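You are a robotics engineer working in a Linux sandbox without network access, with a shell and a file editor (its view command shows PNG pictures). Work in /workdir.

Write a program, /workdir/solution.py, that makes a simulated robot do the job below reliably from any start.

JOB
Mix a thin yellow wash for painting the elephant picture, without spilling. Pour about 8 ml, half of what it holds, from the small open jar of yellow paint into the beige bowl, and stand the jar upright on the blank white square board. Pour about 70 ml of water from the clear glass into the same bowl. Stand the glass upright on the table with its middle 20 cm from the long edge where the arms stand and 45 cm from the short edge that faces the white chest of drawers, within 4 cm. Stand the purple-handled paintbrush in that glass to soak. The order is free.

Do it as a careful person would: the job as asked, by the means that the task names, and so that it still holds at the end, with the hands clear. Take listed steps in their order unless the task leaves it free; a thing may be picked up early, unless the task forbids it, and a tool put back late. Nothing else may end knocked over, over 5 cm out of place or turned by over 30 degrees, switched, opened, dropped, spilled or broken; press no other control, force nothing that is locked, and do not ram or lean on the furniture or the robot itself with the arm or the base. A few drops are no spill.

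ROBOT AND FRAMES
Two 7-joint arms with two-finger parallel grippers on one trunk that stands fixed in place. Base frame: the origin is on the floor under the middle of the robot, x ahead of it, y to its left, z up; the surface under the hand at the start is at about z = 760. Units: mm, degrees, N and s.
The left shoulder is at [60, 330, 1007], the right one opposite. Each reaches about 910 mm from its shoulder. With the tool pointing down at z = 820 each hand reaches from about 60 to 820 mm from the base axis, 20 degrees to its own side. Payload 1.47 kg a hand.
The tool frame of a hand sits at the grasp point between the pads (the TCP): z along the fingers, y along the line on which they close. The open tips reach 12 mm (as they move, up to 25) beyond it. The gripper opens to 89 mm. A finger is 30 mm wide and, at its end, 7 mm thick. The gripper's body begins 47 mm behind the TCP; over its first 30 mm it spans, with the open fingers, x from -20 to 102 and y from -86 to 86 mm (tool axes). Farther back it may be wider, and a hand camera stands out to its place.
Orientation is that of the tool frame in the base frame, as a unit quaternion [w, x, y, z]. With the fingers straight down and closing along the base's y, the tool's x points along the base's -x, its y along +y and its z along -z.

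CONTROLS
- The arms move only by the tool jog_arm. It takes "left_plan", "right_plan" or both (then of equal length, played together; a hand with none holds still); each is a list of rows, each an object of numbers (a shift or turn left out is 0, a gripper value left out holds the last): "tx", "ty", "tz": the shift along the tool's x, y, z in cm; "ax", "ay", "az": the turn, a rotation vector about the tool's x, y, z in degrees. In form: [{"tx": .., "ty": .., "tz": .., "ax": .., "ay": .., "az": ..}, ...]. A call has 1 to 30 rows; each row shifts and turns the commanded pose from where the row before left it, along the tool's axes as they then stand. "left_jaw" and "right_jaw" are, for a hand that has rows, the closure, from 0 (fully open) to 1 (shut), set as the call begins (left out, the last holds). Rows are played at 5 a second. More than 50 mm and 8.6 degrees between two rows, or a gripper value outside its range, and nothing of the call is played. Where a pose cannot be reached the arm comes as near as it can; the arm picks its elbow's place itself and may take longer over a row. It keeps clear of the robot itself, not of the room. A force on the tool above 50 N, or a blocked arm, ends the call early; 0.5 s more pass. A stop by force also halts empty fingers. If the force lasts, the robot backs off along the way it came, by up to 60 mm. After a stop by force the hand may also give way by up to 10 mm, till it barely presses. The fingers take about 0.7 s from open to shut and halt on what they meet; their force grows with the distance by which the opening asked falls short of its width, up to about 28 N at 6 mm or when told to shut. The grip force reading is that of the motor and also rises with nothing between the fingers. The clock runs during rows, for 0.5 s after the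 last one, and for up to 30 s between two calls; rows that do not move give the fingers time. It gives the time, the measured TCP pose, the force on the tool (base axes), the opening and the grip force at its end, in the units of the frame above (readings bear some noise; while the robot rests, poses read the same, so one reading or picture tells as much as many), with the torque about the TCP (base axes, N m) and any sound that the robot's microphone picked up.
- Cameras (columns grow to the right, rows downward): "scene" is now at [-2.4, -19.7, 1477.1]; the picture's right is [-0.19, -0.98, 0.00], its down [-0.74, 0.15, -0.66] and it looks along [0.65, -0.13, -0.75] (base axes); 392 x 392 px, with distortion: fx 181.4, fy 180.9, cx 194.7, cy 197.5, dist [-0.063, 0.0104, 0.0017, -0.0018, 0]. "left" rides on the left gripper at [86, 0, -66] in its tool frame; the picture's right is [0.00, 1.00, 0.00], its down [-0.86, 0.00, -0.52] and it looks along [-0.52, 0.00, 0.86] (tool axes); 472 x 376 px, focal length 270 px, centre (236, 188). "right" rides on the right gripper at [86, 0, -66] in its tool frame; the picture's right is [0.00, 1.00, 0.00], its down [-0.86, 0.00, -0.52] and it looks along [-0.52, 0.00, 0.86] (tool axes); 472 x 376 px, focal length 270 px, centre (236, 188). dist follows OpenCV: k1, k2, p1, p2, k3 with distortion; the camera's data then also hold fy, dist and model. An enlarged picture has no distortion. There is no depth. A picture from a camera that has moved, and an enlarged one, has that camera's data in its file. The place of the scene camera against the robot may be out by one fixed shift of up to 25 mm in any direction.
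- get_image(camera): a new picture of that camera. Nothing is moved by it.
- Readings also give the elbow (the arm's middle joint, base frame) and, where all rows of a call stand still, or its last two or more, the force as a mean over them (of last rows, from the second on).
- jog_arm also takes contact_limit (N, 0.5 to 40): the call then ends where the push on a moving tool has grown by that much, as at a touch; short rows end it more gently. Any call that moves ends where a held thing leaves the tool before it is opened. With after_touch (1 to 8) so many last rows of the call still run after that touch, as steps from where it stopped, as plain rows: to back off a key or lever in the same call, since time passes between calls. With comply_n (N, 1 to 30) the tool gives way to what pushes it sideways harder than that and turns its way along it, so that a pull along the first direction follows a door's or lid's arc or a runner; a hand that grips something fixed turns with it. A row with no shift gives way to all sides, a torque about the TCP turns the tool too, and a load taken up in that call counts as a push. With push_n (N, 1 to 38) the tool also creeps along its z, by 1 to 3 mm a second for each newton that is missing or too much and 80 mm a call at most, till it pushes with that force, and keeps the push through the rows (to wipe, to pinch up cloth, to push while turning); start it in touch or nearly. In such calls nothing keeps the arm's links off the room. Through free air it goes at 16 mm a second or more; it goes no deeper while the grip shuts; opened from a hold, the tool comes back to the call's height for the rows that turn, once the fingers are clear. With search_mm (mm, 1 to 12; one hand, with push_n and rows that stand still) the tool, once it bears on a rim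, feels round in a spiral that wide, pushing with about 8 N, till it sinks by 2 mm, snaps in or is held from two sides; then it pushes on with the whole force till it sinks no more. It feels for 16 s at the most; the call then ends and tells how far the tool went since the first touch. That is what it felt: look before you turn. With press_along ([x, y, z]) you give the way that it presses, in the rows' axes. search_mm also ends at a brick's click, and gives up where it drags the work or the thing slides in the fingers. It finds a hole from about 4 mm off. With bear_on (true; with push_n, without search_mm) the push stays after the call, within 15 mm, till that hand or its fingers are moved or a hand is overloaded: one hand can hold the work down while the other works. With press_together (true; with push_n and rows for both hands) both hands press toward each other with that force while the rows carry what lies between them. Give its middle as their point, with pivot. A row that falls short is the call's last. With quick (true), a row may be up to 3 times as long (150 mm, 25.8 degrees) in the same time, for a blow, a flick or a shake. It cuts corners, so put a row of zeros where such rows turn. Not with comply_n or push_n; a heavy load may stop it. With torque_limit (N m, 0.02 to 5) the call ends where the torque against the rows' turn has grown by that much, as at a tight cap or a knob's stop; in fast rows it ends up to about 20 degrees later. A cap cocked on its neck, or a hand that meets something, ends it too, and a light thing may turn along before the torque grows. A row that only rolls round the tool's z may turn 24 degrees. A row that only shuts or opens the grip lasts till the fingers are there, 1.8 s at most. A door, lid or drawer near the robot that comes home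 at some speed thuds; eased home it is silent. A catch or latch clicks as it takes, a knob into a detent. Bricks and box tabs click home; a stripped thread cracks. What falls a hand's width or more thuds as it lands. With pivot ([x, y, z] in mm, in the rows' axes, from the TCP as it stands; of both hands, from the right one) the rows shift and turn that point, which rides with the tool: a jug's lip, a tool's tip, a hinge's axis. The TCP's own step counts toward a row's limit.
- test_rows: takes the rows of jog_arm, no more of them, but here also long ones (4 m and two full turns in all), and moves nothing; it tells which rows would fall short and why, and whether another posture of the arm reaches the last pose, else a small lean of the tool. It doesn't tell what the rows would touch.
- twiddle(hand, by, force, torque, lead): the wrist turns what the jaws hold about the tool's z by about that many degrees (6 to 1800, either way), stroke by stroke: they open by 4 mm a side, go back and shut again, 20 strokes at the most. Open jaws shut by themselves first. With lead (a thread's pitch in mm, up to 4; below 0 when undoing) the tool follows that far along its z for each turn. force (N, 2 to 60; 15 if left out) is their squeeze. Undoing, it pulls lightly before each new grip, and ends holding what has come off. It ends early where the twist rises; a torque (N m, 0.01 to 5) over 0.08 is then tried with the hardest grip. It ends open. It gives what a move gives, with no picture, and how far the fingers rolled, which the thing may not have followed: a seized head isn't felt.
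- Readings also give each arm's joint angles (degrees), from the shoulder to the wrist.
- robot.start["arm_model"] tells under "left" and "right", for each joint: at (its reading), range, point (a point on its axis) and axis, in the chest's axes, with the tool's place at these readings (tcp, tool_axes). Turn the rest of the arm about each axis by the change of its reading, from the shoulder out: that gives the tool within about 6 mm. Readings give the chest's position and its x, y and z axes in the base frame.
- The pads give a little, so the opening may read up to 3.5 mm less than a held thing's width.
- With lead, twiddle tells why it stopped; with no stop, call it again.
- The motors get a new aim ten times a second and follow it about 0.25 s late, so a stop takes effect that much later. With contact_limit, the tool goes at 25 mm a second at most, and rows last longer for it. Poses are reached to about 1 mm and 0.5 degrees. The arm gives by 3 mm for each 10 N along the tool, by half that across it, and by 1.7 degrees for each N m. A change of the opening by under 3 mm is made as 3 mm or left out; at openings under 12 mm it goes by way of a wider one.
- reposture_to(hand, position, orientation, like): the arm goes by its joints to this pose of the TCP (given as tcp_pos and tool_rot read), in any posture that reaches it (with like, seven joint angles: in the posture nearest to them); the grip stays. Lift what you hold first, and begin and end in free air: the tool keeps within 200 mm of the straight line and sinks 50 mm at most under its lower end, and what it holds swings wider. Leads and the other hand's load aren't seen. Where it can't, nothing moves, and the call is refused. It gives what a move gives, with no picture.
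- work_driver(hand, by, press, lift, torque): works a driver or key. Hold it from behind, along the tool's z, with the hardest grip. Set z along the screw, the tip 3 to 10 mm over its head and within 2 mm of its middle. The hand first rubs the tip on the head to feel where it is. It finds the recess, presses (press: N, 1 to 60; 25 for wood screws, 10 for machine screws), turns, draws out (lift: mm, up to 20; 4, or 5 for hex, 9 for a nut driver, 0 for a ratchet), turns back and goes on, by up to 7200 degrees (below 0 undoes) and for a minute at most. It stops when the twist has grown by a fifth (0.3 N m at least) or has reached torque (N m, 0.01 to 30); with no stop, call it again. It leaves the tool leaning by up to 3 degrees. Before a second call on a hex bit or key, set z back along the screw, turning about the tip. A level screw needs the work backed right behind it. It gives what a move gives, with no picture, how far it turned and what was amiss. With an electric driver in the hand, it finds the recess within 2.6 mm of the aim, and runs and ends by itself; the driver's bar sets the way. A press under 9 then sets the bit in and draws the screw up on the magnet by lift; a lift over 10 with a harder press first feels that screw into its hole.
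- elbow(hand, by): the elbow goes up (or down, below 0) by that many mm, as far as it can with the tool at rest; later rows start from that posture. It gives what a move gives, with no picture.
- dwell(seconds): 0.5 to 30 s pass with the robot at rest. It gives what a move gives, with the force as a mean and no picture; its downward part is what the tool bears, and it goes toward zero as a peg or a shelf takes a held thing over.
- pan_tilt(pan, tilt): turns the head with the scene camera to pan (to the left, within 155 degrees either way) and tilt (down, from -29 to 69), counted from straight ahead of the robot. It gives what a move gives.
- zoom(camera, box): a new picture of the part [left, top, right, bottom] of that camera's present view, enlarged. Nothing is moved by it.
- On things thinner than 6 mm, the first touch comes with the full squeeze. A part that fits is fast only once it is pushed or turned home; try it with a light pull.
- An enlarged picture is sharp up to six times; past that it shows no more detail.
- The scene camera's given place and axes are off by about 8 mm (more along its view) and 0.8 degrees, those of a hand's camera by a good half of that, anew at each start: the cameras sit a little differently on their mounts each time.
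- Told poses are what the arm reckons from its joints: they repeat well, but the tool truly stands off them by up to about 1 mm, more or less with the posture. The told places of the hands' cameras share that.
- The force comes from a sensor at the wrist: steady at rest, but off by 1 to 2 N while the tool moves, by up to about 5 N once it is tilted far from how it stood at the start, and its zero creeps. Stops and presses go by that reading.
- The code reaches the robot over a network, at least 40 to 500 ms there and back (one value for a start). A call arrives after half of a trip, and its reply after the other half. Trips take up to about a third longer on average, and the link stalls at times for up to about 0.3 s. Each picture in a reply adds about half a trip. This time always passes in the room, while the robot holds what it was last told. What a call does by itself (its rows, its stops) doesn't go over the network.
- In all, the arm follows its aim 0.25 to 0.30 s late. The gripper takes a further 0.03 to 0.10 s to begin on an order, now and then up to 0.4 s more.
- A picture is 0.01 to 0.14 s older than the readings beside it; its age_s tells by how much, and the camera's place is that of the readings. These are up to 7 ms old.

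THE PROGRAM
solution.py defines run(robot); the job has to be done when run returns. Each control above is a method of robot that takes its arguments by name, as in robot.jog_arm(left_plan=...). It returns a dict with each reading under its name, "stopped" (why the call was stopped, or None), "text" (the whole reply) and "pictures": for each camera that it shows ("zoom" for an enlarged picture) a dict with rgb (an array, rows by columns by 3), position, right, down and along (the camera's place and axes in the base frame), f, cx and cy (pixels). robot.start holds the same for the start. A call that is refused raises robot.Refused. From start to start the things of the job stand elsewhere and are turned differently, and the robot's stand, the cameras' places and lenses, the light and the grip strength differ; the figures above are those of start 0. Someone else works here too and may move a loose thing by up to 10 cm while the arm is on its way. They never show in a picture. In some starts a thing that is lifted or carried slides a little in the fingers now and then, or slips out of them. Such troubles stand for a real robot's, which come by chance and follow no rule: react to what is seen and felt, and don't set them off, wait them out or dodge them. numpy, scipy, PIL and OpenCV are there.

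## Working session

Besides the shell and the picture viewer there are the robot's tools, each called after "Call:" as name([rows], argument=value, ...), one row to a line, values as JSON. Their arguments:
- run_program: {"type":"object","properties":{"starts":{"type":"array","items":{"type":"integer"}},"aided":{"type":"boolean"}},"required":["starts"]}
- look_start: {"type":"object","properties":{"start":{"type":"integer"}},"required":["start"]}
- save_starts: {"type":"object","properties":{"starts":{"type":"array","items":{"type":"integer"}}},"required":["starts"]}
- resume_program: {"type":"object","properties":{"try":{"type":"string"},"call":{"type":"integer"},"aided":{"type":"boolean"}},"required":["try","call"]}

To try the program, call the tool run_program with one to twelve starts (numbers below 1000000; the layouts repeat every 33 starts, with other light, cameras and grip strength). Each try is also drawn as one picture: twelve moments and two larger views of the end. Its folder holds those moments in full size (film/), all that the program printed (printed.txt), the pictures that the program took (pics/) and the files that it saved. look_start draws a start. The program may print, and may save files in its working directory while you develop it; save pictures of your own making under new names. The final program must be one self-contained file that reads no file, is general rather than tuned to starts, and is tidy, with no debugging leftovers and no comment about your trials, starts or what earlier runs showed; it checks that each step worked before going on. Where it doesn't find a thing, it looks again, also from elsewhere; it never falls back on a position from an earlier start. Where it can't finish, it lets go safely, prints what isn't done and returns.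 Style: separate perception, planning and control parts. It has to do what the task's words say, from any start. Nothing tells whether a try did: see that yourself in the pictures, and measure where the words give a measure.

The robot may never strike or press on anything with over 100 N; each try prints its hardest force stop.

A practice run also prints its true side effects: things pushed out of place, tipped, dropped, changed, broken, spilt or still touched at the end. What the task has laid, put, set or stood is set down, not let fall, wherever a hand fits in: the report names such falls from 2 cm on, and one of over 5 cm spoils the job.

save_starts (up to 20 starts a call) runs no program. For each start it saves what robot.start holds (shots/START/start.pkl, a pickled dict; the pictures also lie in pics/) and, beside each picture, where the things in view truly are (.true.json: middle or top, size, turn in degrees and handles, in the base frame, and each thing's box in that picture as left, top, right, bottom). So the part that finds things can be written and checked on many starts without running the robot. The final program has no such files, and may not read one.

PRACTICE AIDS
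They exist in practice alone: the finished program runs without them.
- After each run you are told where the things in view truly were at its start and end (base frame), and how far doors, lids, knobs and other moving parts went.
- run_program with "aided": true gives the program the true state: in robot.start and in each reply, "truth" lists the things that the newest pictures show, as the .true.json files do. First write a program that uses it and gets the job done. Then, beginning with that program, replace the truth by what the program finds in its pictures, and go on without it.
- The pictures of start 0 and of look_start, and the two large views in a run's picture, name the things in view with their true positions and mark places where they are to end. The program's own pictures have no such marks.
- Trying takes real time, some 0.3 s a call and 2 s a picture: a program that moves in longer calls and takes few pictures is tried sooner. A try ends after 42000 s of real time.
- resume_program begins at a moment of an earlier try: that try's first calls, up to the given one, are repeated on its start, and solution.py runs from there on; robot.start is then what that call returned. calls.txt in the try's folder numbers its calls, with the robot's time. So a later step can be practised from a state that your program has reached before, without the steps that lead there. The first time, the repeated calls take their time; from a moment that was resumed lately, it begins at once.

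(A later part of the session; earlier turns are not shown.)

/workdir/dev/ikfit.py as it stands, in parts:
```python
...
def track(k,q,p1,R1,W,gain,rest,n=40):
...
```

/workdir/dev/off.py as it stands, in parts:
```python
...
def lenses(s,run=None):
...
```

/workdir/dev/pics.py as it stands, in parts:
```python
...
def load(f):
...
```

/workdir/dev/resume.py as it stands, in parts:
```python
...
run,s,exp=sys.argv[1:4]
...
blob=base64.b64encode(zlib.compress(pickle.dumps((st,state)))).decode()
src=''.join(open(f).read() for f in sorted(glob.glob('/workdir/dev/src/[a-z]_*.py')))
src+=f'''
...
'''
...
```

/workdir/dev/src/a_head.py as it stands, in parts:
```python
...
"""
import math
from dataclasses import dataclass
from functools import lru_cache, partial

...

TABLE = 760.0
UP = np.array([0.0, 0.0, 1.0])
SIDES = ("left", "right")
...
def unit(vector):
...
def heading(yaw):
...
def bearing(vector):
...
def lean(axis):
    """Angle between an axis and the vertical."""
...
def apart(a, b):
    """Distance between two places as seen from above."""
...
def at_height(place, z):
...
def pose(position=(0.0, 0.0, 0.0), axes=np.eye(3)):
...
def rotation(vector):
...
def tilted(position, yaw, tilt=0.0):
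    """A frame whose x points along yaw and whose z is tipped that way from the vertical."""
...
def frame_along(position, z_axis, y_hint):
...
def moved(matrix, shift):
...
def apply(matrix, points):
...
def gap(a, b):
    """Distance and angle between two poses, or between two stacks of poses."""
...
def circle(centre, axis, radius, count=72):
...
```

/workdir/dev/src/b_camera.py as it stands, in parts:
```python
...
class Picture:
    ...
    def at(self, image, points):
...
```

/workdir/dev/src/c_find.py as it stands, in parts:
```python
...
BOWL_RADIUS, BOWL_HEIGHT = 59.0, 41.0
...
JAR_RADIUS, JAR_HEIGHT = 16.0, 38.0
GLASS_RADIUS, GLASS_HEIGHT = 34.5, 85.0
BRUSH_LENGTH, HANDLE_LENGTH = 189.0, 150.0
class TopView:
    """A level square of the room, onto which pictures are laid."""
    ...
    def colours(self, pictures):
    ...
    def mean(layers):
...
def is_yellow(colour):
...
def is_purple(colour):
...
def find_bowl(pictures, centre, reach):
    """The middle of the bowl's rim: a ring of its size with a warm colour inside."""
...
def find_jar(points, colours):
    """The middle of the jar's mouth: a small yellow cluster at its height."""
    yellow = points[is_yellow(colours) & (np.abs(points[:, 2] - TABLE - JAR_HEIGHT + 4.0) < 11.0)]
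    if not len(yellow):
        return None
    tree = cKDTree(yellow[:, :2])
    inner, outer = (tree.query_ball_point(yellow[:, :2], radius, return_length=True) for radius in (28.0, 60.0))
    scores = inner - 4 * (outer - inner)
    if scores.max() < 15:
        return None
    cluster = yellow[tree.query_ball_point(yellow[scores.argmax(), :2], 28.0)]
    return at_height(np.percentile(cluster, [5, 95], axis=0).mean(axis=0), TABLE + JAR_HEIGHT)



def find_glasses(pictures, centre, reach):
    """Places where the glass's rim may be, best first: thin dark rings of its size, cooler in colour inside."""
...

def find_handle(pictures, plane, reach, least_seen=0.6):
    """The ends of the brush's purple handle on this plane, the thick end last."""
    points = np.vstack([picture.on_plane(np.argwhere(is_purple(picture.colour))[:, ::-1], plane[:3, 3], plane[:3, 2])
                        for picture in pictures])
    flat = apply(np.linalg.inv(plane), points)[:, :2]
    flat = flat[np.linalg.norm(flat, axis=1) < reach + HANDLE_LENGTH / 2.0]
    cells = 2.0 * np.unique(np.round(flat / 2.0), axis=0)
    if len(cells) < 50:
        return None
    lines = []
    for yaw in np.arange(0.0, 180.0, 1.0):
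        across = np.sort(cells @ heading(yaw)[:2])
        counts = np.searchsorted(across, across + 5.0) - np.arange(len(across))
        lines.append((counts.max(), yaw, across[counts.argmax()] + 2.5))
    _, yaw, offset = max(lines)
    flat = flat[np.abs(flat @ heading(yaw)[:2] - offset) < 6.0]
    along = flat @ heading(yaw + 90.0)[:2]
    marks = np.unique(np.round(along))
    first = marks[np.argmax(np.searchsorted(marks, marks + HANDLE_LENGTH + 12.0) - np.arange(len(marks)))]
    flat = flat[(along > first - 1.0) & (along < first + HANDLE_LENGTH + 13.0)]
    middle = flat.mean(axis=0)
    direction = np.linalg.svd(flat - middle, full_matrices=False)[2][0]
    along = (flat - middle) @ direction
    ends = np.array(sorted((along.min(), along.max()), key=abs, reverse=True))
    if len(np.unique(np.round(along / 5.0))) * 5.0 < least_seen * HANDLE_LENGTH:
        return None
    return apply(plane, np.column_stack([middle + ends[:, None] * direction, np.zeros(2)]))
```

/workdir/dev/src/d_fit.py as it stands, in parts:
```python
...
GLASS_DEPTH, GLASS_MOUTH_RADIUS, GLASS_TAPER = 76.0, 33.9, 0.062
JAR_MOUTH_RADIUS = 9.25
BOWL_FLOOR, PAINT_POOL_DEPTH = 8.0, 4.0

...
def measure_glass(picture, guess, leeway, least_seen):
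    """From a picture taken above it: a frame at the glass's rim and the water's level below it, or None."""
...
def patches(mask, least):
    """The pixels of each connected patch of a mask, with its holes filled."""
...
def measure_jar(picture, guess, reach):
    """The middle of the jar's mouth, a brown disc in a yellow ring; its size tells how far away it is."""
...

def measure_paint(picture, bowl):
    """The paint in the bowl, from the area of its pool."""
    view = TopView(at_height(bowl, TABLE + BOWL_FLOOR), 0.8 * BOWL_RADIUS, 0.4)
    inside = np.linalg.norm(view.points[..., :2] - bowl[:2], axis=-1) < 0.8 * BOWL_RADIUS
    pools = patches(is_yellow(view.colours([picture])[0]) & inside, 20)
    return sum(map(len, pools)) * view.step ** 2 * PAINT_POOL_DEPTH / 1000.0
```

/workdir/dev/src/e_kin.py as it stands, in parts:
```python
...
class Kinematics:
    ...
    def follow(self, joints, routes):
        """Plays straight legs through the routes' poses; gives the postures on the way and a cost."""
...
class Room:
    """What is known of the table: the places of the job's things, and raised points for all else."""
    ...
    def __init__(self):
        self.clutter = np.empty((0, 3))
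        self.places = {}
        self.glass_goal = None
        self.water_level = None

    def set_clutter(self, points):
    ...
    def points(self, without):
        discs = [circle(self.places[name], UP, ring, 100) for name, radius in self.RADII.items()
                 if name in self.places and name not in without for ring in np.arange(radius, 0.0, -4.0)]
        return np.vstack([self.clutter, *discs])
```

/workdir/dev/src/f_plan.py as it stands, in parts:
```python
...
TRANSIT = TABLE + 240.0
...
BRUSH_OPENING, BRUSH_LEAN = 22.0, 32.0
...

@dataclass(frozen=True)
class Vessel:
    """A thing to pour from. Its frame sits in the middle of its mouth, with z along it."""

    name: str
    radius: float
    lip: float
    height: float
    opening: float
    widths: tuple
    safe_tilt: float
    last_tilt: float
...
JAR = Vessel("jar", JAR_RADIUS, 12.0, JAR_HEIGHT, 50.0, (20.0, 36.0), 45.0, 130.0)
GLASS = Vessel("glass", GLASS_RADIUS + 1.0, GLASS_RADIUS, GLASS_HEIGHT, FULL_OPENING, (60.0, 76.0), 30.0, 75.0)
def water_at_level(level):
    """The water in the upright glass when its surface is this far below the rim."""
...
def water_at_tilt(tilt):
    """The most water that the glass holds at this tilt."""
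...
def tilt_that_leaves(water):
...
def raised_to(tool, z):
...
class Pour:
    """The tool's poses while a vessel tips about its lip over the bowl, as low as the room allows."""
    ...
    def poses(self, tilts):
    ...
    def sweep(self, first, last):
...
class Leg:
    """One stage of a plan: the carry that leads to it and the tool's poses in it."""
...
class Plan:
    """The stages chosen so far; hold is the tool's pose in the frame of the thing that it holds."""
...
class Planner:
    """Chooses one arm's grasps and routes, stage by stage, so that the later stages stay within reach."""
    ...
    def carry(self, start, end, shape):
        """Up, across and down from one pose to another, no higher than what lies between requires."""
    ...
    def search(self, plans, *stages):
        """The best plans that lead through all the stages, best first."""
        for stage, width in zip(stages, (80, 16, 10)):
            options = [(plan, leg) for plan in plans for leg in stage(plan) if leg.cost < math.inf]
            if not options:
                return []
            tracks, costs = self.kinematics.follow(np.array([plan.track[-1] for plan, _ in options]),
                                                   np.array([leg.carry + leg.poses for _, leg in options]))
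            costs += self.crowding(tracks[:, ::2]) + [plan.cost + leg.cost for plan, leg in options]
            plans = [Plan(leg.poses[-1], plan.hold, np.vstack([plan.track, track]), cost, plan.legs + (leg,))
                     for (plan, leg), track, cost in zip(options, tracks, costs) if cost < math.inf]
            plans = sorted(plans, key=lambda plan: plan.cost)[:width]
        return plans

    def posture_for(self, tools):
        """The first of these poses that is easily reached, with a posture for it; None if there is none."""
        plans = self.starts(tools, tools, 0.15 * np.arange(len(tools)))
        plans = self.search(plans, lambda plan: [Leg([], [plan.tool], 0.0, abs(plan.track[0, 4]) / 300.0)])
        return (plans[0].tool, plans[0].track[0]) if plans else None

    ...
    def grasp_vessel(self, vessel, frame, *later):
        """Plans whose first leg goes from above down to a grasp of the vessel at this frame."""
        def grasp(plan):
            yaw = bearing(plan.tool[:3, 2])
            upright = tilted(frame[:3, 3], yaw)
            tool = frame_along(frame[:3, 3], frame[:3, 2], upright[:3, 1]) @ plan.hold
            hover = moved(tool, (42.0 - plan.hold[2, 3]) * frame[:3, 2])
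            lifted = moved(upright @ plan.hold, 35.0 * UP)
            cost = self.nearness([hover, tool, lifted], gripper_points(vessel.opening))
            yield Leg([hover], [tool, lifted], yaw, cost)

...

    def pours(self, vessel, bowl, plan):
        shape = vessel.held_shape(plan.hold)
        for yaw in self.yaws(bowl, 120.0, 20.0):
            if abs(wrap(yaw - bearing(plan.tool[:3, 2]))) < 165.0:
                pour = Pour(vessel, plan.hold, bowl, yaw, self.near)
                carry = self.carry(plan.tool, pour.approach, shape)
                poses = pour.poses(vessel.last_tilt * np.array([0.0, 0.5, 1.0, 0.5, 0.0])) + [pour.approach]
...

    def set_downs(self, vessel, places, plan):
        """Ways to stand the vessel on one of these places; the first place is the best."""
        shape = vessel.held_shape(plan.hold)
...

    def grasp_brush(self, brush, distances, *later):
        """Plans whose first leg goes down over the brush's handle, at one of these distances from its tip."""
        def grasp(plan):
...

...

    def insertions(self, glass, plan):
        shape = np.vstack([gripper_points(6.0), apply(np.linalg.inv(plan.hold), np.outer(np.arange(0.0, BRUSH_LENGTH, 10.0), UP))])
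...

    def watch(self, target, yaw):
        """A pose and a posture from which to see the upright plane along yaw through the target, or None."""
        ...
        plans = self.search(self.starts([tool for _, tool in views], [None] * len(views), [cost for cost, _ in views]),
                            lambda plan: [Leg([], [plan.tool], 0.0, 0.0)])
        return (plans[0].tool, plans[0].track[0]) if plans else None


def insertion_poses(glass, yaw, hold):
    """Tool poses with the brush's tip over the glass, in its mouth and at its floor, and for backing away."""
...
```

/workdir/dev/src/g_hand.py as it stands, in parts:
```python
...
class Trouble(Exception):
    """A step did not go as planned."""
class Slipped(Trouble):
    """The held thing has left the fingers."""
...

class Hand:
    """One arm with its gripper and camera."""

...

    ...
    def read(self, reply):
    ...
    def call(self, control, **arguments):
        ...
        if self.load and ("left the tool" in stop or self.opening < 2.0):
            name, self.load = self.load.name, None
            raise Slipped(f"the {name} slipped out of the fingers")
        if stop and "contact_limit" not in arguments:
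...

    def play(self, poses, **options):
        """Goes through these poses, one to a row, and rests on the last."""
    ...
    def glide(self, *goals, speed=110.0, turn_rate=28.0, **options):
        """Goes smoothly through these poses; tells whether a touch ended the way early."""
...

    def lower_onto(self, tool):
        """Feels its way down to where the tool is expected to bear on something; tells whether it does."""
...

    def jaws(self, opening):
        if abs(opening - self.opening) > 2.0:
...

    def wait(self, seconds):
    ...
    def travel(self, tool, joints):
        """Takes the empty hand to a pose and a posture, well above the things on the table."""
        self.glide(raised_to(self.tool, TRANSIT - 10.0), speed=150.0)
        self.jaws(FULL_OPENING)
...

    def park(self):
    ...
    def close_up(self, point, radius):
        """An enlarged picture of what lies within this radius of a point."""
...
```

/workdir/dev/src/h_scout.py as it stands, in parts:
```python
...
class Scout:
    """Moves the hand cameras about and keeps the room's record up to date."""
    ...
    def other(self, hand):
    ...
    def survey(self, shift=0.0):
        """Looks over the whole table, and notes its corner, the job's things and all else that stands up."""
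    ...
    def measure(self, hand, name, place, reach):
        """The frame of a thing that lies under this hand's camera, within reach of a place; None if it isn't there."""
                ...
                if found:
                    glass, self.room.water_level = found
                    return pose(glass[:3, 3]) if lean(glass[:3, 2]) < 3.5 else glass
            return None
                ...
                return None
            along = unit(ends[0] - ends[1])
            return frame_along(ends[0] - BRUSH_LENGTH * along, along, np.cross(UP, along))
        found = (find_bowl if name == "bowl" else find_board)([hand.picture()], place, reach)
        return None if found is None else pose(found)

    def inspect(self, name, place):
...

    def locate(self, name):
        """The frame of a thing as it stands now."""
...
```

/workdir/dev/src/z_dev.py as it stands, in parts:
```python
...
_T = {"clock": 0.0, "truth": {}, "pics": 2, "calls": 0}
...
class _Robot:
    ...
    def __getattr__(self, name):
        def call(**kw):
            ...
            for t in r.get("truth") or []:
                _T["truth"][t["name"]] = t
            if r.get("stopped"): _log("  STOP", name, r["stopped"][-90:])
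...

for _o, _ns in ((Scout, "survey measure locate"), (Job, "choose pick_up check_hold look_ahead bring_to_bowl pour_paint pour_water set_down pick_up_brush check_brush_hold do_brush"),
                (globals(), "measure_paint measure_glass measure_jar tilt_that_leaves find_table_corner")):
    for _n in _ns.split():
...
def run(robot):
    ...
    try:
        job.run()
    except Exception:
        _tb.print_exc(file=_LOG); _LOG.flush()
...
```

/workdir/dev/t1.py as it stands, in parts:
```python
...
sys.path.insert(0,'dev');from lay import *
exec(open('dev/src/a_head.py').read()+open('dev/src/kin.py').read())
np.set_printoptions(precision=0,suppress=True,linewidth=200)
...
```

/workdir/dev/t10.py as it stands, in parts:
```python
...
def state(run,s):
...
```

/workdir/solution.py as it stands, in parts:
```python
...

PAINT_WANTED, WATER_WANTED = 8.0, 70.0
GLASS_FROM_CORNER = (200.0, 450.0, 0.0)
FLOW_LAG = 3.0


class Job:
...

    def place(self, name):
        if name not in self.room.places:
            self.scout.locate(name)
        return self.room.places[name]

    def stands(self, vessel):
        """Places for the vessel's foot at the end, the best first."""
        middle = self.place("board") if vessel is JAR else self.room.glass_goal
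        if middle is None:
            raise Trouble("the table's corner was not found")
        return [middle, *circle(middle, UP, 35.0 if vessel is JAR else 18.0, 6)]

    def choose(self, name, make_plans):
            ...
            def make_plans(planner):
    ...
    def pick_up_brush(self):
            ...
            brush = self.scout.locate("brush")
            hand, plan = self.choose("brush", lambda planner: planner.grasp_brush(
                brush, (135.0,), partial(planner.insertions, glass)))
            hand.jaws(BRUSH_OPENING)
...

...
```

View /tmp/m.png

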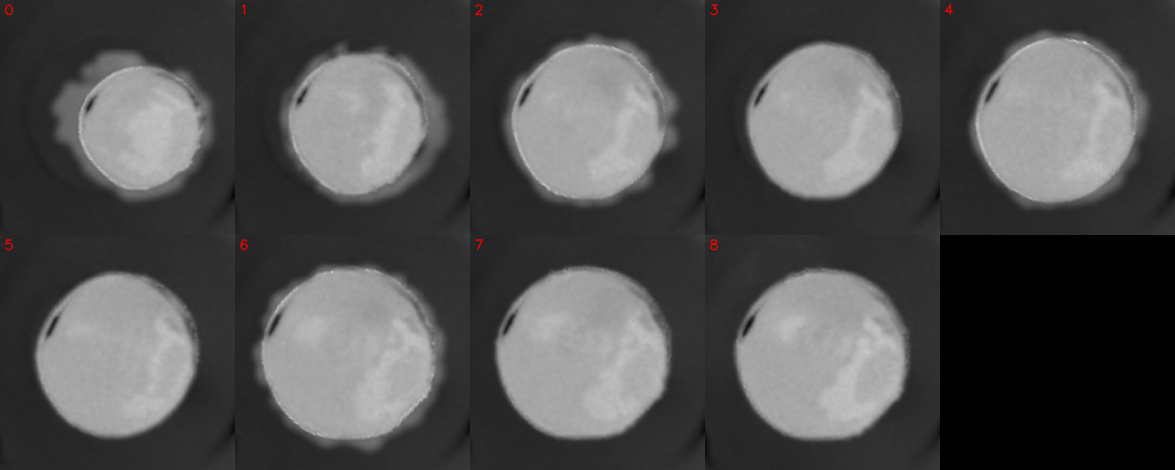

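```bash
cd /workdir
python3 - <<'EOF'
import re
def sub(f,a,b):
    s=open('dev/src/'+f).read();assert s.count(a)==1,(f,a,s.count(a));open('dev/src/'+f,'w').write(s.replace(a,b))
def between(f,a,b,new):
    s=open('dev/src/'+f).read();i=s.index(a);j=s.index(b,i) if b else len(s);open('dev/src/'+f,'w').write(s[:i]+new+s[j:])
sub('a_head.py','TABLE = 760.0\n','PAINT_WANTED, WATER_WANTED = 8.0, 70.0\nGLASS_FROM_CORNER = (200.0, 450.0, 0.0)\n\nTABLE = 760.0\n')
sub('c_find.py','''TABLE + JAR_HEIGHT)



''','''TABLE + JAR_HEIGHT)


''')
between('c_find.py','def find_handle',None,'''def find_handle(pictures, plane, reach, least_seen=0.6):
    """The ends of the brush's purple handle on this plane, the thick end last."""
    cells = np.mgrid[-1.0:1.0:1200j, -1.0:1.0:1200j].reshape(2, -1).T * (reach + HANDLE_LENGTH / 2.0)
    points = apply(plane, np.column_stack([cells, np.zeros(len(cells))]))
    flat = cells[np.any([is_purple(picture.at(picture.colour, points)) for picture in pictures], axis=0)]
    cells = 2.0 * np.unique(np.round(flat / 2.0), axis=0)
    if len(cells) < 50:
        return None
    lines = []
    for yaw in np.arange(0.0, 180.0, 1.0):
        across = np.sort(cells @ heading(yaw)[:2])
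        counts = np.searchsorted(across, across + 5.0) - np.arange(len(across))
        lines.append((counts.max(), yaw, across[counts.argmax()] + 2.5))
    _, yaw, offset = max(lines)
    flat = flat[np.abs(flat @ heading(yaw)[:2] - offset) < 6.0]
    along = flat @ heading(yaw + 90.0)[:2]
    marks = np.unique(np.round(along))
    first = marks[np.argmax(np.searchsorted(marks, marks + HANDLE_LENGTH + 12.0) - np.arange(len(marks)))]
    flat = flat[(along > first - 1.0) & (along < first + HANDLE_LENGTH + 13.0)]
    middle = flat.mean(axis=0)
    direction = np.linalg.svd(flat - middle, full_matrices=False)[2][0]
    along = (flat - middle) @ direction
    ends = np.array(sorted((along.min(), along.max()), key=abs, reverse=True))
    if len(np.unique(np.round(along / 5.0))) * 5.0 < least_seen * HANDLE_LENGTH:
        return None
    return apply(plane, np.column_stack([middle + ends[:, None] * direction, np.zeros(2)]))
''')
sub('c_find.py','''    cells = np.mgrid[-1.0:1.0:1200j, -1.0:1.0:1200j].reshape(2, -1).T * (reach + HANDLE_LENGTH / 2.0)
    points = apply(plane, np.column_stack([cells, np.zeros(len(cells))]))
    flat = cells[np.any([is_purple(picture.at(picture.colour, points)) for picture in pictures], axis=0)]
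''','''    grid = TopView(np.zeros(3), reach + HANDLE_LENGTH / 2.0, 0.3 + reach / 500.0).points.reshape(-1, 3)
    points = apply(plane, grid)
    flat = grid[np.any([is_purple(picture.at(picture.colour, points)) for picture in pictures], axis=0), :2]
''')
sub('d_fit.py','BOWL_FLOOR, PAINT_POOL_DEPTH = 8.0, 4.0','BOWL_FLOOR = 8.0\nPOOL_DEPTH_TO_WIDTH = 0.088')
between('d_fit.py','def measure_paint',None,'''def measure_paint(picture, bowl):
    """The paint in the bowl, from the area of its pool without the pale film around it."""
    view = TopView(at_height(bowl, TABLE + BOWL_FLOOR), 0.65 * BOWL_RADIUS, 0.4)
    colour = view.colours([picture])[0]
    yellow = is_yellow(colour)
    if yellow.sum() < 100:
        return 0.0
    thick = yellow & (colour[..., 2] > 0.83 * np.percentile(colour[yellow, 2], 70))
    area = max(map(len, patches(ndimage.binary_opening(thick, iterations=4), 1)), default=0) * view.step ** 2
    return area * POOL_DEPTH_TO_WIDTH * math.sqrt(4.0 * area / math.pi) / 1000.0


def measure_held_brush(picture, expected):
    """The brush's frame, from a picture taken at its side while it can only have slid in its upright plane."""
    middle = apply(expected, (0.0, 0.0, BRUSH_LENGTH - HANDLE_LENGTH / 2.0))
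    ends = find_handle([picture], frame_along(middle, expected[:3, 1], expected[:3, 2]), 50.0, 0.45)
    if ends is None:
        return None
    lower, upper = sorted(ends, key=lambda end: end @ expected[:3, 2])
    along = unit(upper - lower)
    return frame_along(lower - (BRUSH_LENGTH - HANDLE_LENGTH) * along, along, expected[:3, 1])


def measure_standing_brush(picture, glass):
    """From a picture taken above the glass: the yaw toward which the brush leans in it, or None."""
    ends = find_handle([picture], pose(glass), 70.0, 0.35)
    if ends is None:
        return None
    inner, outer = sorted(ends, key=partial(apart, glass))
    return bearing(outer - inner) if apart(inner, glass) < 0.75 * GLASS_RADIUS and apart(outer, glass) < 140.0 else None


def free_grips(picture, brush):
    """Distances from the lying brush's tip at which to take it, those with the plainest ground for the fingers first."""
    across, along = np.meshgrid(np.r_[-21:-7, 8:22], np.arange(-18, 19))

    def cost(distance):
        ground = picture.at(picture.colour, apply(brush, np.dstack([0.0 * across, across, along + distance])))
        return np.nan_to_num(ground.std(axis=(0, 1)) @ (1.0, 3.0, 1.5), nan=1.0) + abs(distance - 135.0) / 200.0

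    return sorted(np.arange(115.0, 156.0, 10.0), key=cost)
''')
sub('e_kin.py','        self.water_level = None\n','        self.water = None\n        self.brush_yaw = None\n')
sub('e_kin.py','''        return np.vstack([self.clutter, *discs])''','''        if self.brush_yaw is not None and "glass" in self.places:
            foot = tilted(self.places["glass"] - GLASS_DEPTH * UP - 22.0 * heading(self.brush_yaw), self.brush_yaw, 35.0)
            discs.append(apply(foot, np.outer(np.arange(100.0, BRUSH_LENGTH, 3.0), UP)))
        return np.vstack([self.clutter, *discs])''')
between('g_hand.py','@dataclass\nclass Load','class Hand','''@dataclass
class Load:
    """What a hand holds: the tool's pose in the thing's frame and at the grasp, and the opening that frees it."""

    name: str
    hold: np.ndarray
    origin: np.ndarray
    opening: float


''')
sub('g_hand.py','''            name, self.load = self.load.name, None
            raise Slipped(f"the {name} slipped out of the fingers")''','''            raise Slipped(f"the {self.load.name} slipped out of the fingers")''')
between('g_hand.py','    def lower_onto','    def jaws','''    def feel(self, goal, speed, slack):
        """Goes gently to a pose, unless something holds it up; a touch sooner than slack is tried twice."""
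        for _ in range(4):
            before = self.tool
            if not self.glide(goal, speed=speed, contact_limit=3.5):
                return False
            if gap(self.tool, goal)[0] < slack or gap(self.tool, before)[0] < 2.0:
                break
        return True

    def lower_onto(self, tool):
        """Feels its way down to where the tool is expected to bear on something; tells whether it does."""
        self.glide(moved(tool, 28.0 * UP), speed=45.0)
        return self.feel(moved(tool, -9.0 * UP), 12.0, 13.0)

    def release(self):
        load, self.load = self.load, None
        self.jaws(load.opening)

    def let_go(self):
        """Lowers whatever is still in the fingers until it bears on something, and opens them."""
        load, self.load = self.load, None
        try:
            if self.opening > 2.0:
                self.feel(pose(at_height(self.tool[:3, 3], TABLE), self.tool[:3, :3]), 15.0, 0.0)
        finally:
            self.jaws(load.opening)

    def take_back(self):
        """Levels the load and carries it back to where it was picked up."""
        origin, above = self.load.origin, raised_to(self.tool, TRANSIT)
        turn = rotation((bearing(self.tool[:3, 1]) - bearing(origin[:3, 1])) * UP)
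        self.follow([above, pose(above[:3, 3], turn @ origin[:3, :3]), raised_to(origin, TRANSIT), moved(origin, 35.0 * UP)])

''')
sub('g_hand.py','raised_to(self.tool, TRANSIT - 10.0)','raised_to(self.tool, TRANSIT)')
sub('h_scout.py','''                    glass, self.room.water_level = found
''','''                    glass, self.room.water = found[0], water_at_level(found[1])
''')
sub('h_scout.py','''            along = unit(ends[0] - ends[1])
            return frame_along(ends[0] - BRUSH_LENGTH * along, along, np.cross(UP, along))
''','''            along = unit(ends[0] - ends[1])
            brush = frame_along(ends[0] - BRUSH_LENGTH * along, along, np.cross(UP, along))
            self.room.brush_grips = free_grips(picture, brush)
            return brush
''')
sub('e_kin.py','        self.brush_yaw = None\n','        self.brush_grips = []\n        self.brush_yaw = None\n')
sub('f_plan.py','''    def grasp_brush(self, brush, distances, *later):
        """Plans whose first leg goes down over the brush's handle, at one of these distances from its tip."""''','''    def grasp_brush(self, brush, distances, *later):
        """Plans whose first leg goes down over the brush's handle, at one of these distances from its tip, the best first."""''')
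EOF
cat > dev/src/i_job.py <<'EOF'

# ----------------------------------------------------------------------------------------
# Control: the job
# ----------------------------------------------------------------------------------------

PAINT_SLACK, WATER_SLACK, GLASS_SLACK, JAR_SLACK = 1.0, 10.0, 33.0, 55.0
PAINT_PER_DEGREE, PAINT_STEPS = 0.19, (6.0, 25.0)
FLOW_LAG = 3.0
TRIES = 4


class Job:
    """The job's steps, each checked before the next."""

    def __init__(self, robot):
        self.hands = [Hand(robot, side) for side in SIDES]
        self.room = Room()
        self.scout = Scout(self.hands, self.room)
        self.paint, self.paint_tilt = 0.0, 57.0
        self.water, self.first_water = 0.0, None
        self.brush_was_moved = False

    # Picking up, carrying and setting down

    def plans(self, hand, *stages):
        """The best ways on from here with what the hand holds; stages are made from the planner."""
        planner = self.scout.planner(hand, (hand.load.name,))
        plans = planner.search([Plan(hand.tool, hand.load.hold, hand.joints[None])],
                               *(partial(stage, planner) for stage in stages))
        if not plans:
            raise Trouble(f"there is no way on with the {hand.load.name}")
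        return plans

    def stands(self, vessel):
        """Places for the vessel's foot at the end, the best first."""
        middle = self.scout.place("board") if vessel is JAR else self.scout.glass_goal()
        return [middle, *circle(middle, UP, 35.0 if vessel is JAR else 22.0, 6)]

    def choose(self, name, make_plans):
        """The hand with the best plan for picking up a thing, brought to where that plan begins."""
        options = [(plan, hand) for hand in self.hands for plan in make_plans(self.scout.planner(hand, (name,)))[:1]]
        if not options:
            raise Trouble(f"no arm has a way to handle the {name}")
        plan, hand = min(options, key=lambda option: option[0].cost)
        self.scout.other(hand).park()
        hand.travel(raised_to(plan.legs[0].carry[0], TRANSIT), plan.track[0])
        return hand, plan

    def pick_up(self, vessel, to_pour):
        stages = [partial(Planner.pours, vessel=vessel, bowl=self.scout.place("bowl")),
                  partial(Planner.set_downs, vessel=vessel, places=self.stands(vessel))][0 if to_pour else 1:]
        for _ in range(TRIES):
            frame = self.scout.locate(vessel.name)
            hand, plan = self.choose(vessel.name, lambda planner: planner.grasp_vessel(
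                vessel, frame, *(partial(stage, planner) for stage in stages)))
            hand.jaws(vessel.opening)
            hand.glide(*plan.legs[0].carry)
            seen = self.scout.measure(hand, vessel.name, frame[:3, 3], 20.0)
            if seen is None or apart(seen[:3, 3], frame[:3, 3]) > 10.0:
                continue
            hover, grasp, lifted = (moved(tool, seen[:3, 3] - frame[:3, 3])
                                    for tool in plan.legs[0].carry + plan.legs[0].poses)
            hand.glide(hover)
            if not hand.feel(grasp, 25.0, 0.0):
                hand.jaws(0.0)
                if vessel.widths[0] < hand.opening < vessel.widths[1]:
                    hand.load = Load(vessel.name, plan.hold, hand.tool, vessel.opening)
                    hand.glide(lifted, speed=35.0, turn_rate=12.0)
                    return hand
                hand.jaws(vessel.opening)
            hand.glide(hover, speed=40.0)
        raise Trouble(f"the {vessel.name} could not be grasped")

    def check_hold(self, hand, vessel):
        """Measures how the vessel sits in the fingers, and the water in it if it is the glass."""
        expected = hand.tool @ np.linalg.inv(hand.load.hold)
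        if vessel is JAR:
            mouth = measure_jar(hand.close_up(expected[:3, 3], 35.0), expected[:3, 3], 20.0)
            found = None if mouth is None else pose(mouth, expected[:3, :3])
        else:
            found, level = measure_glass(hand.picture(), expected, (4.0, 4.0, 6.0), 0.12) or (None, None)
            self.room.water = self.room.water if found is None else water_at_level(level)
        if found is None:
            return
        change = np.linalg.inv(expected) @ found
        tilt = math.degrees(math.atan2(change[0, 2], change[2, 2]))
        if math.hypot(change[0, 3], change[2, 3]) > (8.0 if vessel is JAR else 4.0) or abs(tilt) > 3.5:
            change = tilted(change[:3, 3] * (1.0, 0.0, 1.0), 0.0, tilt if abs(tilt) > 2.0 else 0.0)
            hand.load.hold = np.linalg.inv(change) @ hand.load.hold

    def look_ahead(self, hand, name):
        """Finds the bowl or the board from a loaded hand; tells whether it has stayed where it was."""
        last, start = self.room.places[name], hand.tool
        for rise in (0.0, 90.0):
            hand.glide(moved(start, rise * UP))
            seen = self.scout.measure(hand, name, last, 125.0)
            if seen is not None:
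                hand.glide(start)
                self.room.places[name] = seen[:3, 3]
                return apart(seen[:3, 3], last) < 20.0
        raise Trouble(f"the {name} is no longer where it was")

    def set_down(self, hand, vessel):
        for _ in range(TRIES):
            plan = self.plans(hand, partial(Planner.set_downs, vessel=vessel, places=self.stands(vessel)))[0]
            hand.follow(plan.legs[0].carry)
            if vessel is GLASS:
                self.check_hold(hand, vessel)
            if vessel is GLASS or self.look_ahead(hand, "board"):
                frame = plan.legs[0].poses[1] @ np.linalg.inv(plan.hold)
                tool = frame @ hand.load.hold
                hand.glide(moved(tool, 60.0 * UP), speed=80.0)
                if not hand.lower_onto(tool):
                    raise Trouble(f"the {vessel.name} met no support")
                self.room.places[vessel.name] = frame[:3, 3]
                hand.release()
                hand.glide(moved(hand.tool, 80.0 * UP), speed=50.0)
                return
        raise Trouble(f"the place for the {vessel.name} did not stay put")

    # Pouring

    def bring_to_bowl(self, hand, vessel):
        """Leaves the vessel over the bowl, tipped short of pouring, and gives the way to tip it on."""
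        for _ in range(TRIES):
            leg = self.plans(hand, partial(Planner.pours, vessel=vessel, bowl=self.room.places["bowl"]),
                             partial(Planner.set_downs, vessel=vessel, places=self.stands(vessel)))[0].legs[0]
            hand.follow(leg.carry)
            self.check_hold(hand, vessel)
            if self.look_ahead(hand, "bowl"):
                bowl = self.room.places["bowl"]
                pour = Pour(vessel, hand.load.hold, bowl, leg.yaw, self.scout.planner(hand, (vessel.name,)).near)
                hand.glide(pour.approach, *pour.sweep(0.0, vessel.safe_tilt), speed=80.0, turn_rate=20.0)
                if find_bowl([hand.picture()], bowl, 8.0) is not None:
                    return pour
                hand.glide(*pour.sweep(vessel.safe_tilt, 0.0), pour.approach, speed=80.0, turn_rate=20.0)
        raise Trouble("the bowl did not stay under the lip")

    def needs_paint(self):
        return self.paint < PAINT_WANTED - PAINT_SLACK and self.paint_tilt < JAR.last_tilt

    def pour_paint(self, hand):
        """Tips the jar further step by step, since thick paint flows by the tilt, and measures the pool after each."""
        pour, bowl = self.bring_to_bowl(hand, JAR), self.room.places["bowl"]
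        while self.needs_paint():
            step = np.clip((PAINT_WANTED - self.paint) / PAINT_PER_DEGREE, *PAINT_STEPS)
            self.paint_tilt = min(JAR.last_tilt, self.paint_tilt + step)
            hand.glide(*pour.sweep(JAR.safe_tilt, self.paint_tilt), turn_rate=25.0)
            hand.wait(3.5)
            back = pour.sweep(self.paint_tilt, JAR.safe_tilt)
            hand.glide(*back, moved(back[-1], -25.0 * heading(pour.yaw)), turn_rate=35.0)
            picture = hand.picture()
            if find_bowl([picture], bowl, 8.0) is None:
                raise Trouble("the bowl is no longer under the lip")
            self.paint = measure_paint(picture, bowl)
        hand.glide(*pour.sweep(JAR.safe_tilt, 0.0), pour.approach)

    def needs_water(self):
        return self.water < WATER_WANTED - WATER_SLACK

    def pour_water(self, hand):
        """Pours in one flowing move, since a trickle would run down the glass, and measures what has gone."""
        lag = FLOW_LAG
        for _ in range(TRIES):
            pour = self.bring_to_bowl(hand, GLASS)
            self.first_water = self.first_water or self.room.water
            tilt = min(GLASS.last_tilt, tilt_that_leaves(self.first_water - WATER_WANTED) + lag)
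            start = max(GLASS.safe_tilt, min(tilt, tilt_that_leaves(self.room.water)) - 8.0)
            hand.glide(*pour.sweep(GLASS.safe_tilt, start), turn_rate=15.0)
            rising = np.linspace(start, tilt, math.ceil((tilt - start) / 3.0) + 1)[1:]
            hand.play(pour.poses([*rising, *[tilt] * 5, *np.linspace(tilt, GLASS.safe_tilt, 8)[1:]]))
            self.room.water = min(self.room.water, water_at_tilt(tilt - lag))
            self.water = self.first_water - self.room.water
            hand.glide(*pour.sweep(GLASS.safe_tilt, 0.0), pour.approach, speed=80.0, turn_rate=20.0)
            hand.wait(1.0)
            self.check_hold(hand, GLASS)
            self.water = self.first_water - self.room.water
            if not self.needs_water() or tilt == GLASS.last_tilt:
                return
            lag = tilt - tilt_that_leaves(self.room.water)

    # The brush

    def pick_up_brush(self):
        stage = partial(Planner.insertions, glass=self.scout.place("glass"))
        misses = 0
        for _ in range(TRIES):
            brush = self.scout.locate("brush")
            hand, plan = self.choose("brush", lambda planner: planner.grasp_brush(
                brush, self.room.brush_grips[misses:misses + 2], partial(stage, planner)))
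            hand.jaws(BRUSH_OPENING)
            hand.glide(*plan.legs[0].carry)
            seen = self.scout.measure(hand, "brush", self.room.places["brush"], 30.0)
            if seen is None or np.any(np.greater(gap(seen @ plan.hold, plan.legs[0].poses[0]), (12.0, 8.0))):
                continue
            grasp = seen @ plan.hold
            hand.glide(moved(grasp, 45.0 * UP))
            hand.lower_onto(grasp)
            hand.glide(moved(hand.tool, 1.2 * UP))
            hand.jaws(0.0)
            if 2.5 < hand.opening < 9.5:
                hand.load = Load("brush", plan.hold, hand.tool, 30.0)
                self.brush_was_moved = True
                hand.glide(moved(grasp, 45.0 * UP), speed=40.0)
                return hand
            hand.jaws(BRUSH_OPENING)
            misses += 1
        raise Trouble("the brush could not be grasped")

    def stand_brush(self, hand):
        """Lowers the brush into the glass, while the other hand's camera watches from the side."""
        watcher, glass = self.scout.other(hand), self.room.places["glass"]
        for plan in self.plans(hand, partial(Planner.insertions, glass=glass)):
            view = self.scout.planner(watcher, (), plan.track).watch(glass + 60.0 * UP, plan.legs[0].yaw)
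            if view:
                break
        else:
            raise Trouble("there is no place from which to watch the brush")
        watcher.travel(*view)
        hand.follow(plan.legs[0].carry)
        picture = watcher.close_up(glass + 85.0 * UP, 135.0)
        brush = measure_held_brush(picture, hand.tool @ np.linalg.inv(hand.load.hold))
        if brush is None:
            raise Trouble("the brush is not to be seen in the fingers")
        if not any(apart(place, glass) < 12.0 for place in find_glasses([picture], glass, 30.0)):
            raise Trouble("the glass is no longer where it was")
        hand.load.hold = np.linalg.inv(brush) @ hand.tool
        over, mouth, floor, away = insertion_poses(glass, plan.legs[0].yaw, hand.load.hold)
        hand.glide(over)
        hand.glide(mouth, speed=40.0)
        if hand.feel(floor, 25.0, 15.0) and gap(hand.tool, floor)[0] > 25.0:
            raise Trouble("the brush did not go down into the glass")
        hand.release()
        hand.glide(away, speed=50.0)
        watcher.park()

    # The three steps, and how each is seen to be done

    def do_paint(self):
        hand = self.pick_up(JAR, self.needs_paint())
        if self.needs_paint():
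            self.pour_paint(hand)
        self.set_down(hand, JAR)

    def paint_is_done(self):
        if self.needs_paint():
            return False
        jar = self.scout.locate("jar")[:3, 3]
        return apart(jar, self.scout.locate("board")[:3, 3]) < JAR_SLACK

    def do_water(self):
        hand = self.pick_up(GLASS, self.needs_water())
        if self.needs_water():
            self.pour_water(hand)
        self.set_down(hand, GLASS)

    def water_is_done(self):
        if self.needs_water():
            return False
        glass = self.scout.locate("glass")
        return apart(glass[:3, 3], self.scout.glass_goal()) < GLASS_SLACK and lean(glass[:3, 2]) < 8.0

    def do_brush(self):
        self.stand_brush(self.pick_up_brush())

    def brush_is_done(self):
        if not self.brush_was_moved:
            return False
        glass = self.scout.locate("glass")[:3, 3]
        self.room.brush_yaw = measure_standing_brush(self.scout.hover(glass, 360.0).close_up(glass, 130.0), glass)
        return self.room.brush_yaw is not None

    def make_safe(self, trouble):
        """After a mishap: puts down what is held, opens the fingers and takes the hands away."""
        print(f"Mishap: {trouble}.")
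        for hand in sorted(self.hands, key=lambda hand: hand.load is not None):
            if hand.load:
                with suppress(Trouble):
                    if not isinstance(trouble, Slipped):
                        hand.take_back()
                with suppress(Trouble):
                    hand.let_go()
            with suppress(Trouble):
                hand.park()

    def run(self):
        """Works until every step is seen to be done or has had its tries; gives what is left undone."""
        steps = {"paint in the bowl, jar on the board": (self.paint_is_done, self.do_paint),
                 "water in the bowl, glass at its place": (self.water_is_done, self.do_water),
                 "brush in the glass": (self.brush_is_done, self.do_brush)}
        names, tries = list(steps), dict.fromkeys(steps, 0)
        pending, undone, stale = list(names), set(names), True
        while pending:
            name = pending[0]
            is_done, do = steps[name]
            try:
                if stale:
                    self.scout.survey()
                    stale = False
                undone.add(name)
                if is_done():
                    undone.remove(name)
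                elif tries[name] < TRIES:
                    pending = [name, *names[names.index(name) + 1:], *names[:names.index(name)]]
                    do()
                    tries[name] += 1
                    continue
            except Trouble as trouble:
                self.make_safe(trouble)
                stale = not isinstance(trouble, Slipped)
                tries[name] += 1
                if tries[name] < TRIES:
                    continue
            pending.pop(0)
        for hand in self.hands:
            with suppress(Trouble):
                hand.park()
        return [name for name in names if name in undone]


def run(robot):
    job = Job(robot)
    undone = job.run()
    print(f"Poured about {job.paint:.1f} ml of paint and {job.water:.0f} ml of water.")
    print("Not done: " + "; ".join(undone) + "." if undone else "All steps are seen to be done.")
EOF
python3 - <<'EOF'
def sub(f,a,b):
    s=open('/workdir/dev/src/'+f).read();assert s.count(a)==1,(f,a,s.count(a));open('/workdir/dev/src/'+f,'w').write(s.replace(a,b))
sub('a_head.py','import math\n','import math\nfrom contextlib import suppress\n')
sub('f_plan.py','def pours(self, vessel, bowl, plan):','def pours(self, plan, vessel, bowl):')
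sub('f_plan.py','def set_downs(self, vessel, places, plan):','def set_downs(self, plan, vessel, places):')
sub('f_plan.py','def insertions(self, glass, plan):','def insertions(self, plan, glass):')
sub('f_plan.py','for leg in stage(plan) if','for leg in stage(self, plan) if')
sub('f_plan.py','lambda plan: [Leg([], [plan.tool], 0.0, abs','lambda _, plan: [Leg([], [plan.tool], 0.0, abs')
sub('f_plan.py','lambda plan: [Leg([], [plan.tool], 0.0, 0.0)]','lambda _, plan: [Leg([], [plan.tool], 0.0, 0.0)]')
s=open('/workdir/dev/src/f_plan.py').read().replace('def grasp(plan):','def grasp(_, plan):');open('/workdir/dev/src/f_plan.py','w').write(s)
sub('f_plan.py','"""The best plans that lead through all the stages, best first."""','"""The best plans that lead through all the stages, best first; stage(planner, plan) gives the legs to try."""')
sub('i_job.py','''        """The best ways on from here with what the hand holds; stages are made from the planner."""
        planner = self.scout.planner(hand, (hand.load.name,))
        plans = planner.search([Plan(hand.tool, hand.load.hold, hand.joints[None])],
                               *(partial(stage, planner) for stage in stages))
''','''        """The best ways on from here with what the hand holds."""
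        start = Plan(hand.tool, hand.load.hold, hand.joints[None])
        plans = self.scout.planner(hand, (hand.load.name,)).search([start], *stages)
''')
sub('i_job.py','''lambda planner: planner.grasp_vessel(
                vessel, frame, *(partial(stage, planner) for stage in stages)))''','lambda planner: planner.grasp_vessel(vessel, frame, *stages))')
sub('i_job.py','''            hand, plan = self.choose("brush", lambda planner: planner.grasp_brush(
                brush, self.room.brush_grips[misses:misses + 2], partial(stage, planner)))''','''            grips = self.room.brush_grips[misses:misses + 2]
            hand, plan = self.choose("brush", lambda planner: planner.grasp_brush(brush, grips, stage))''')
sub('h_scout.py','''    def locate(self, name):''','''    def place(self, name):
        """Where a thing was last seen; it is looked for if it hasn't been seen."""
        if name not in self.room.places:
            self.locate(name)
        return self.room.places[name]

    def glass_goal(self):
        if self.room.glass_goal is None:
            raise Trouble("the table's corner was not found")
        return self.room.glass_goal

    def locate(self, name):''')
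sub('z_dev.py','pick_up_brush check_brush_hold do_brush','pick_up_brush stand_brush paint_is_done water_is_done brush_is_done make_safe')
sub('z_dev.py','find_table_corner"','find_table_corner measure_held_brush measure_standing_brush free_grips"')
sub('z_dev.py','        job.run()\n','        print("undone", job.run())\n')
sub('z_dev.py','''                _T["truth"][t["name"]] = t''','''                if t["name"] != "paint jar" or "paint jar" not in _T["truth"] or t.get("id") == _T["truth"]["paint jar"].get("id"): _T["truth"][t["name"]] = t''')
EOF
python3 -c "
import json;d=json.load(open('/workdir/shots/0/pics/000_scene.true.json'))
L=d if isinstance(d,list) else d.get('things',d)
print([t for t in L if 'paint jar' in t['name']][:3])" | cut -c1-900; grep -n "def layout" -A14 dev/lay.py
```

```text
[{'name': 'paint jar', 'centre': [664.0, 386.0, 779.0], 'size': [32.0, 32.0, 38.0], 'yaw': 1.0, 'tilt': 0, 'foot_top_z': [760.0, 798.0], 'box': [83, 199, 91, 208]}]
2:def layout(s):
3-    th={}
4-    for c in ['scene','left','right']:
5-        for t in json.load(open(f'/workdir/shots/{s}/pics/000_{c}.true.json'))['things']: th.setdefault(t['name'],t)
6-    return th
7-STARTS=[s for s in range(33) if s!=11]
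```

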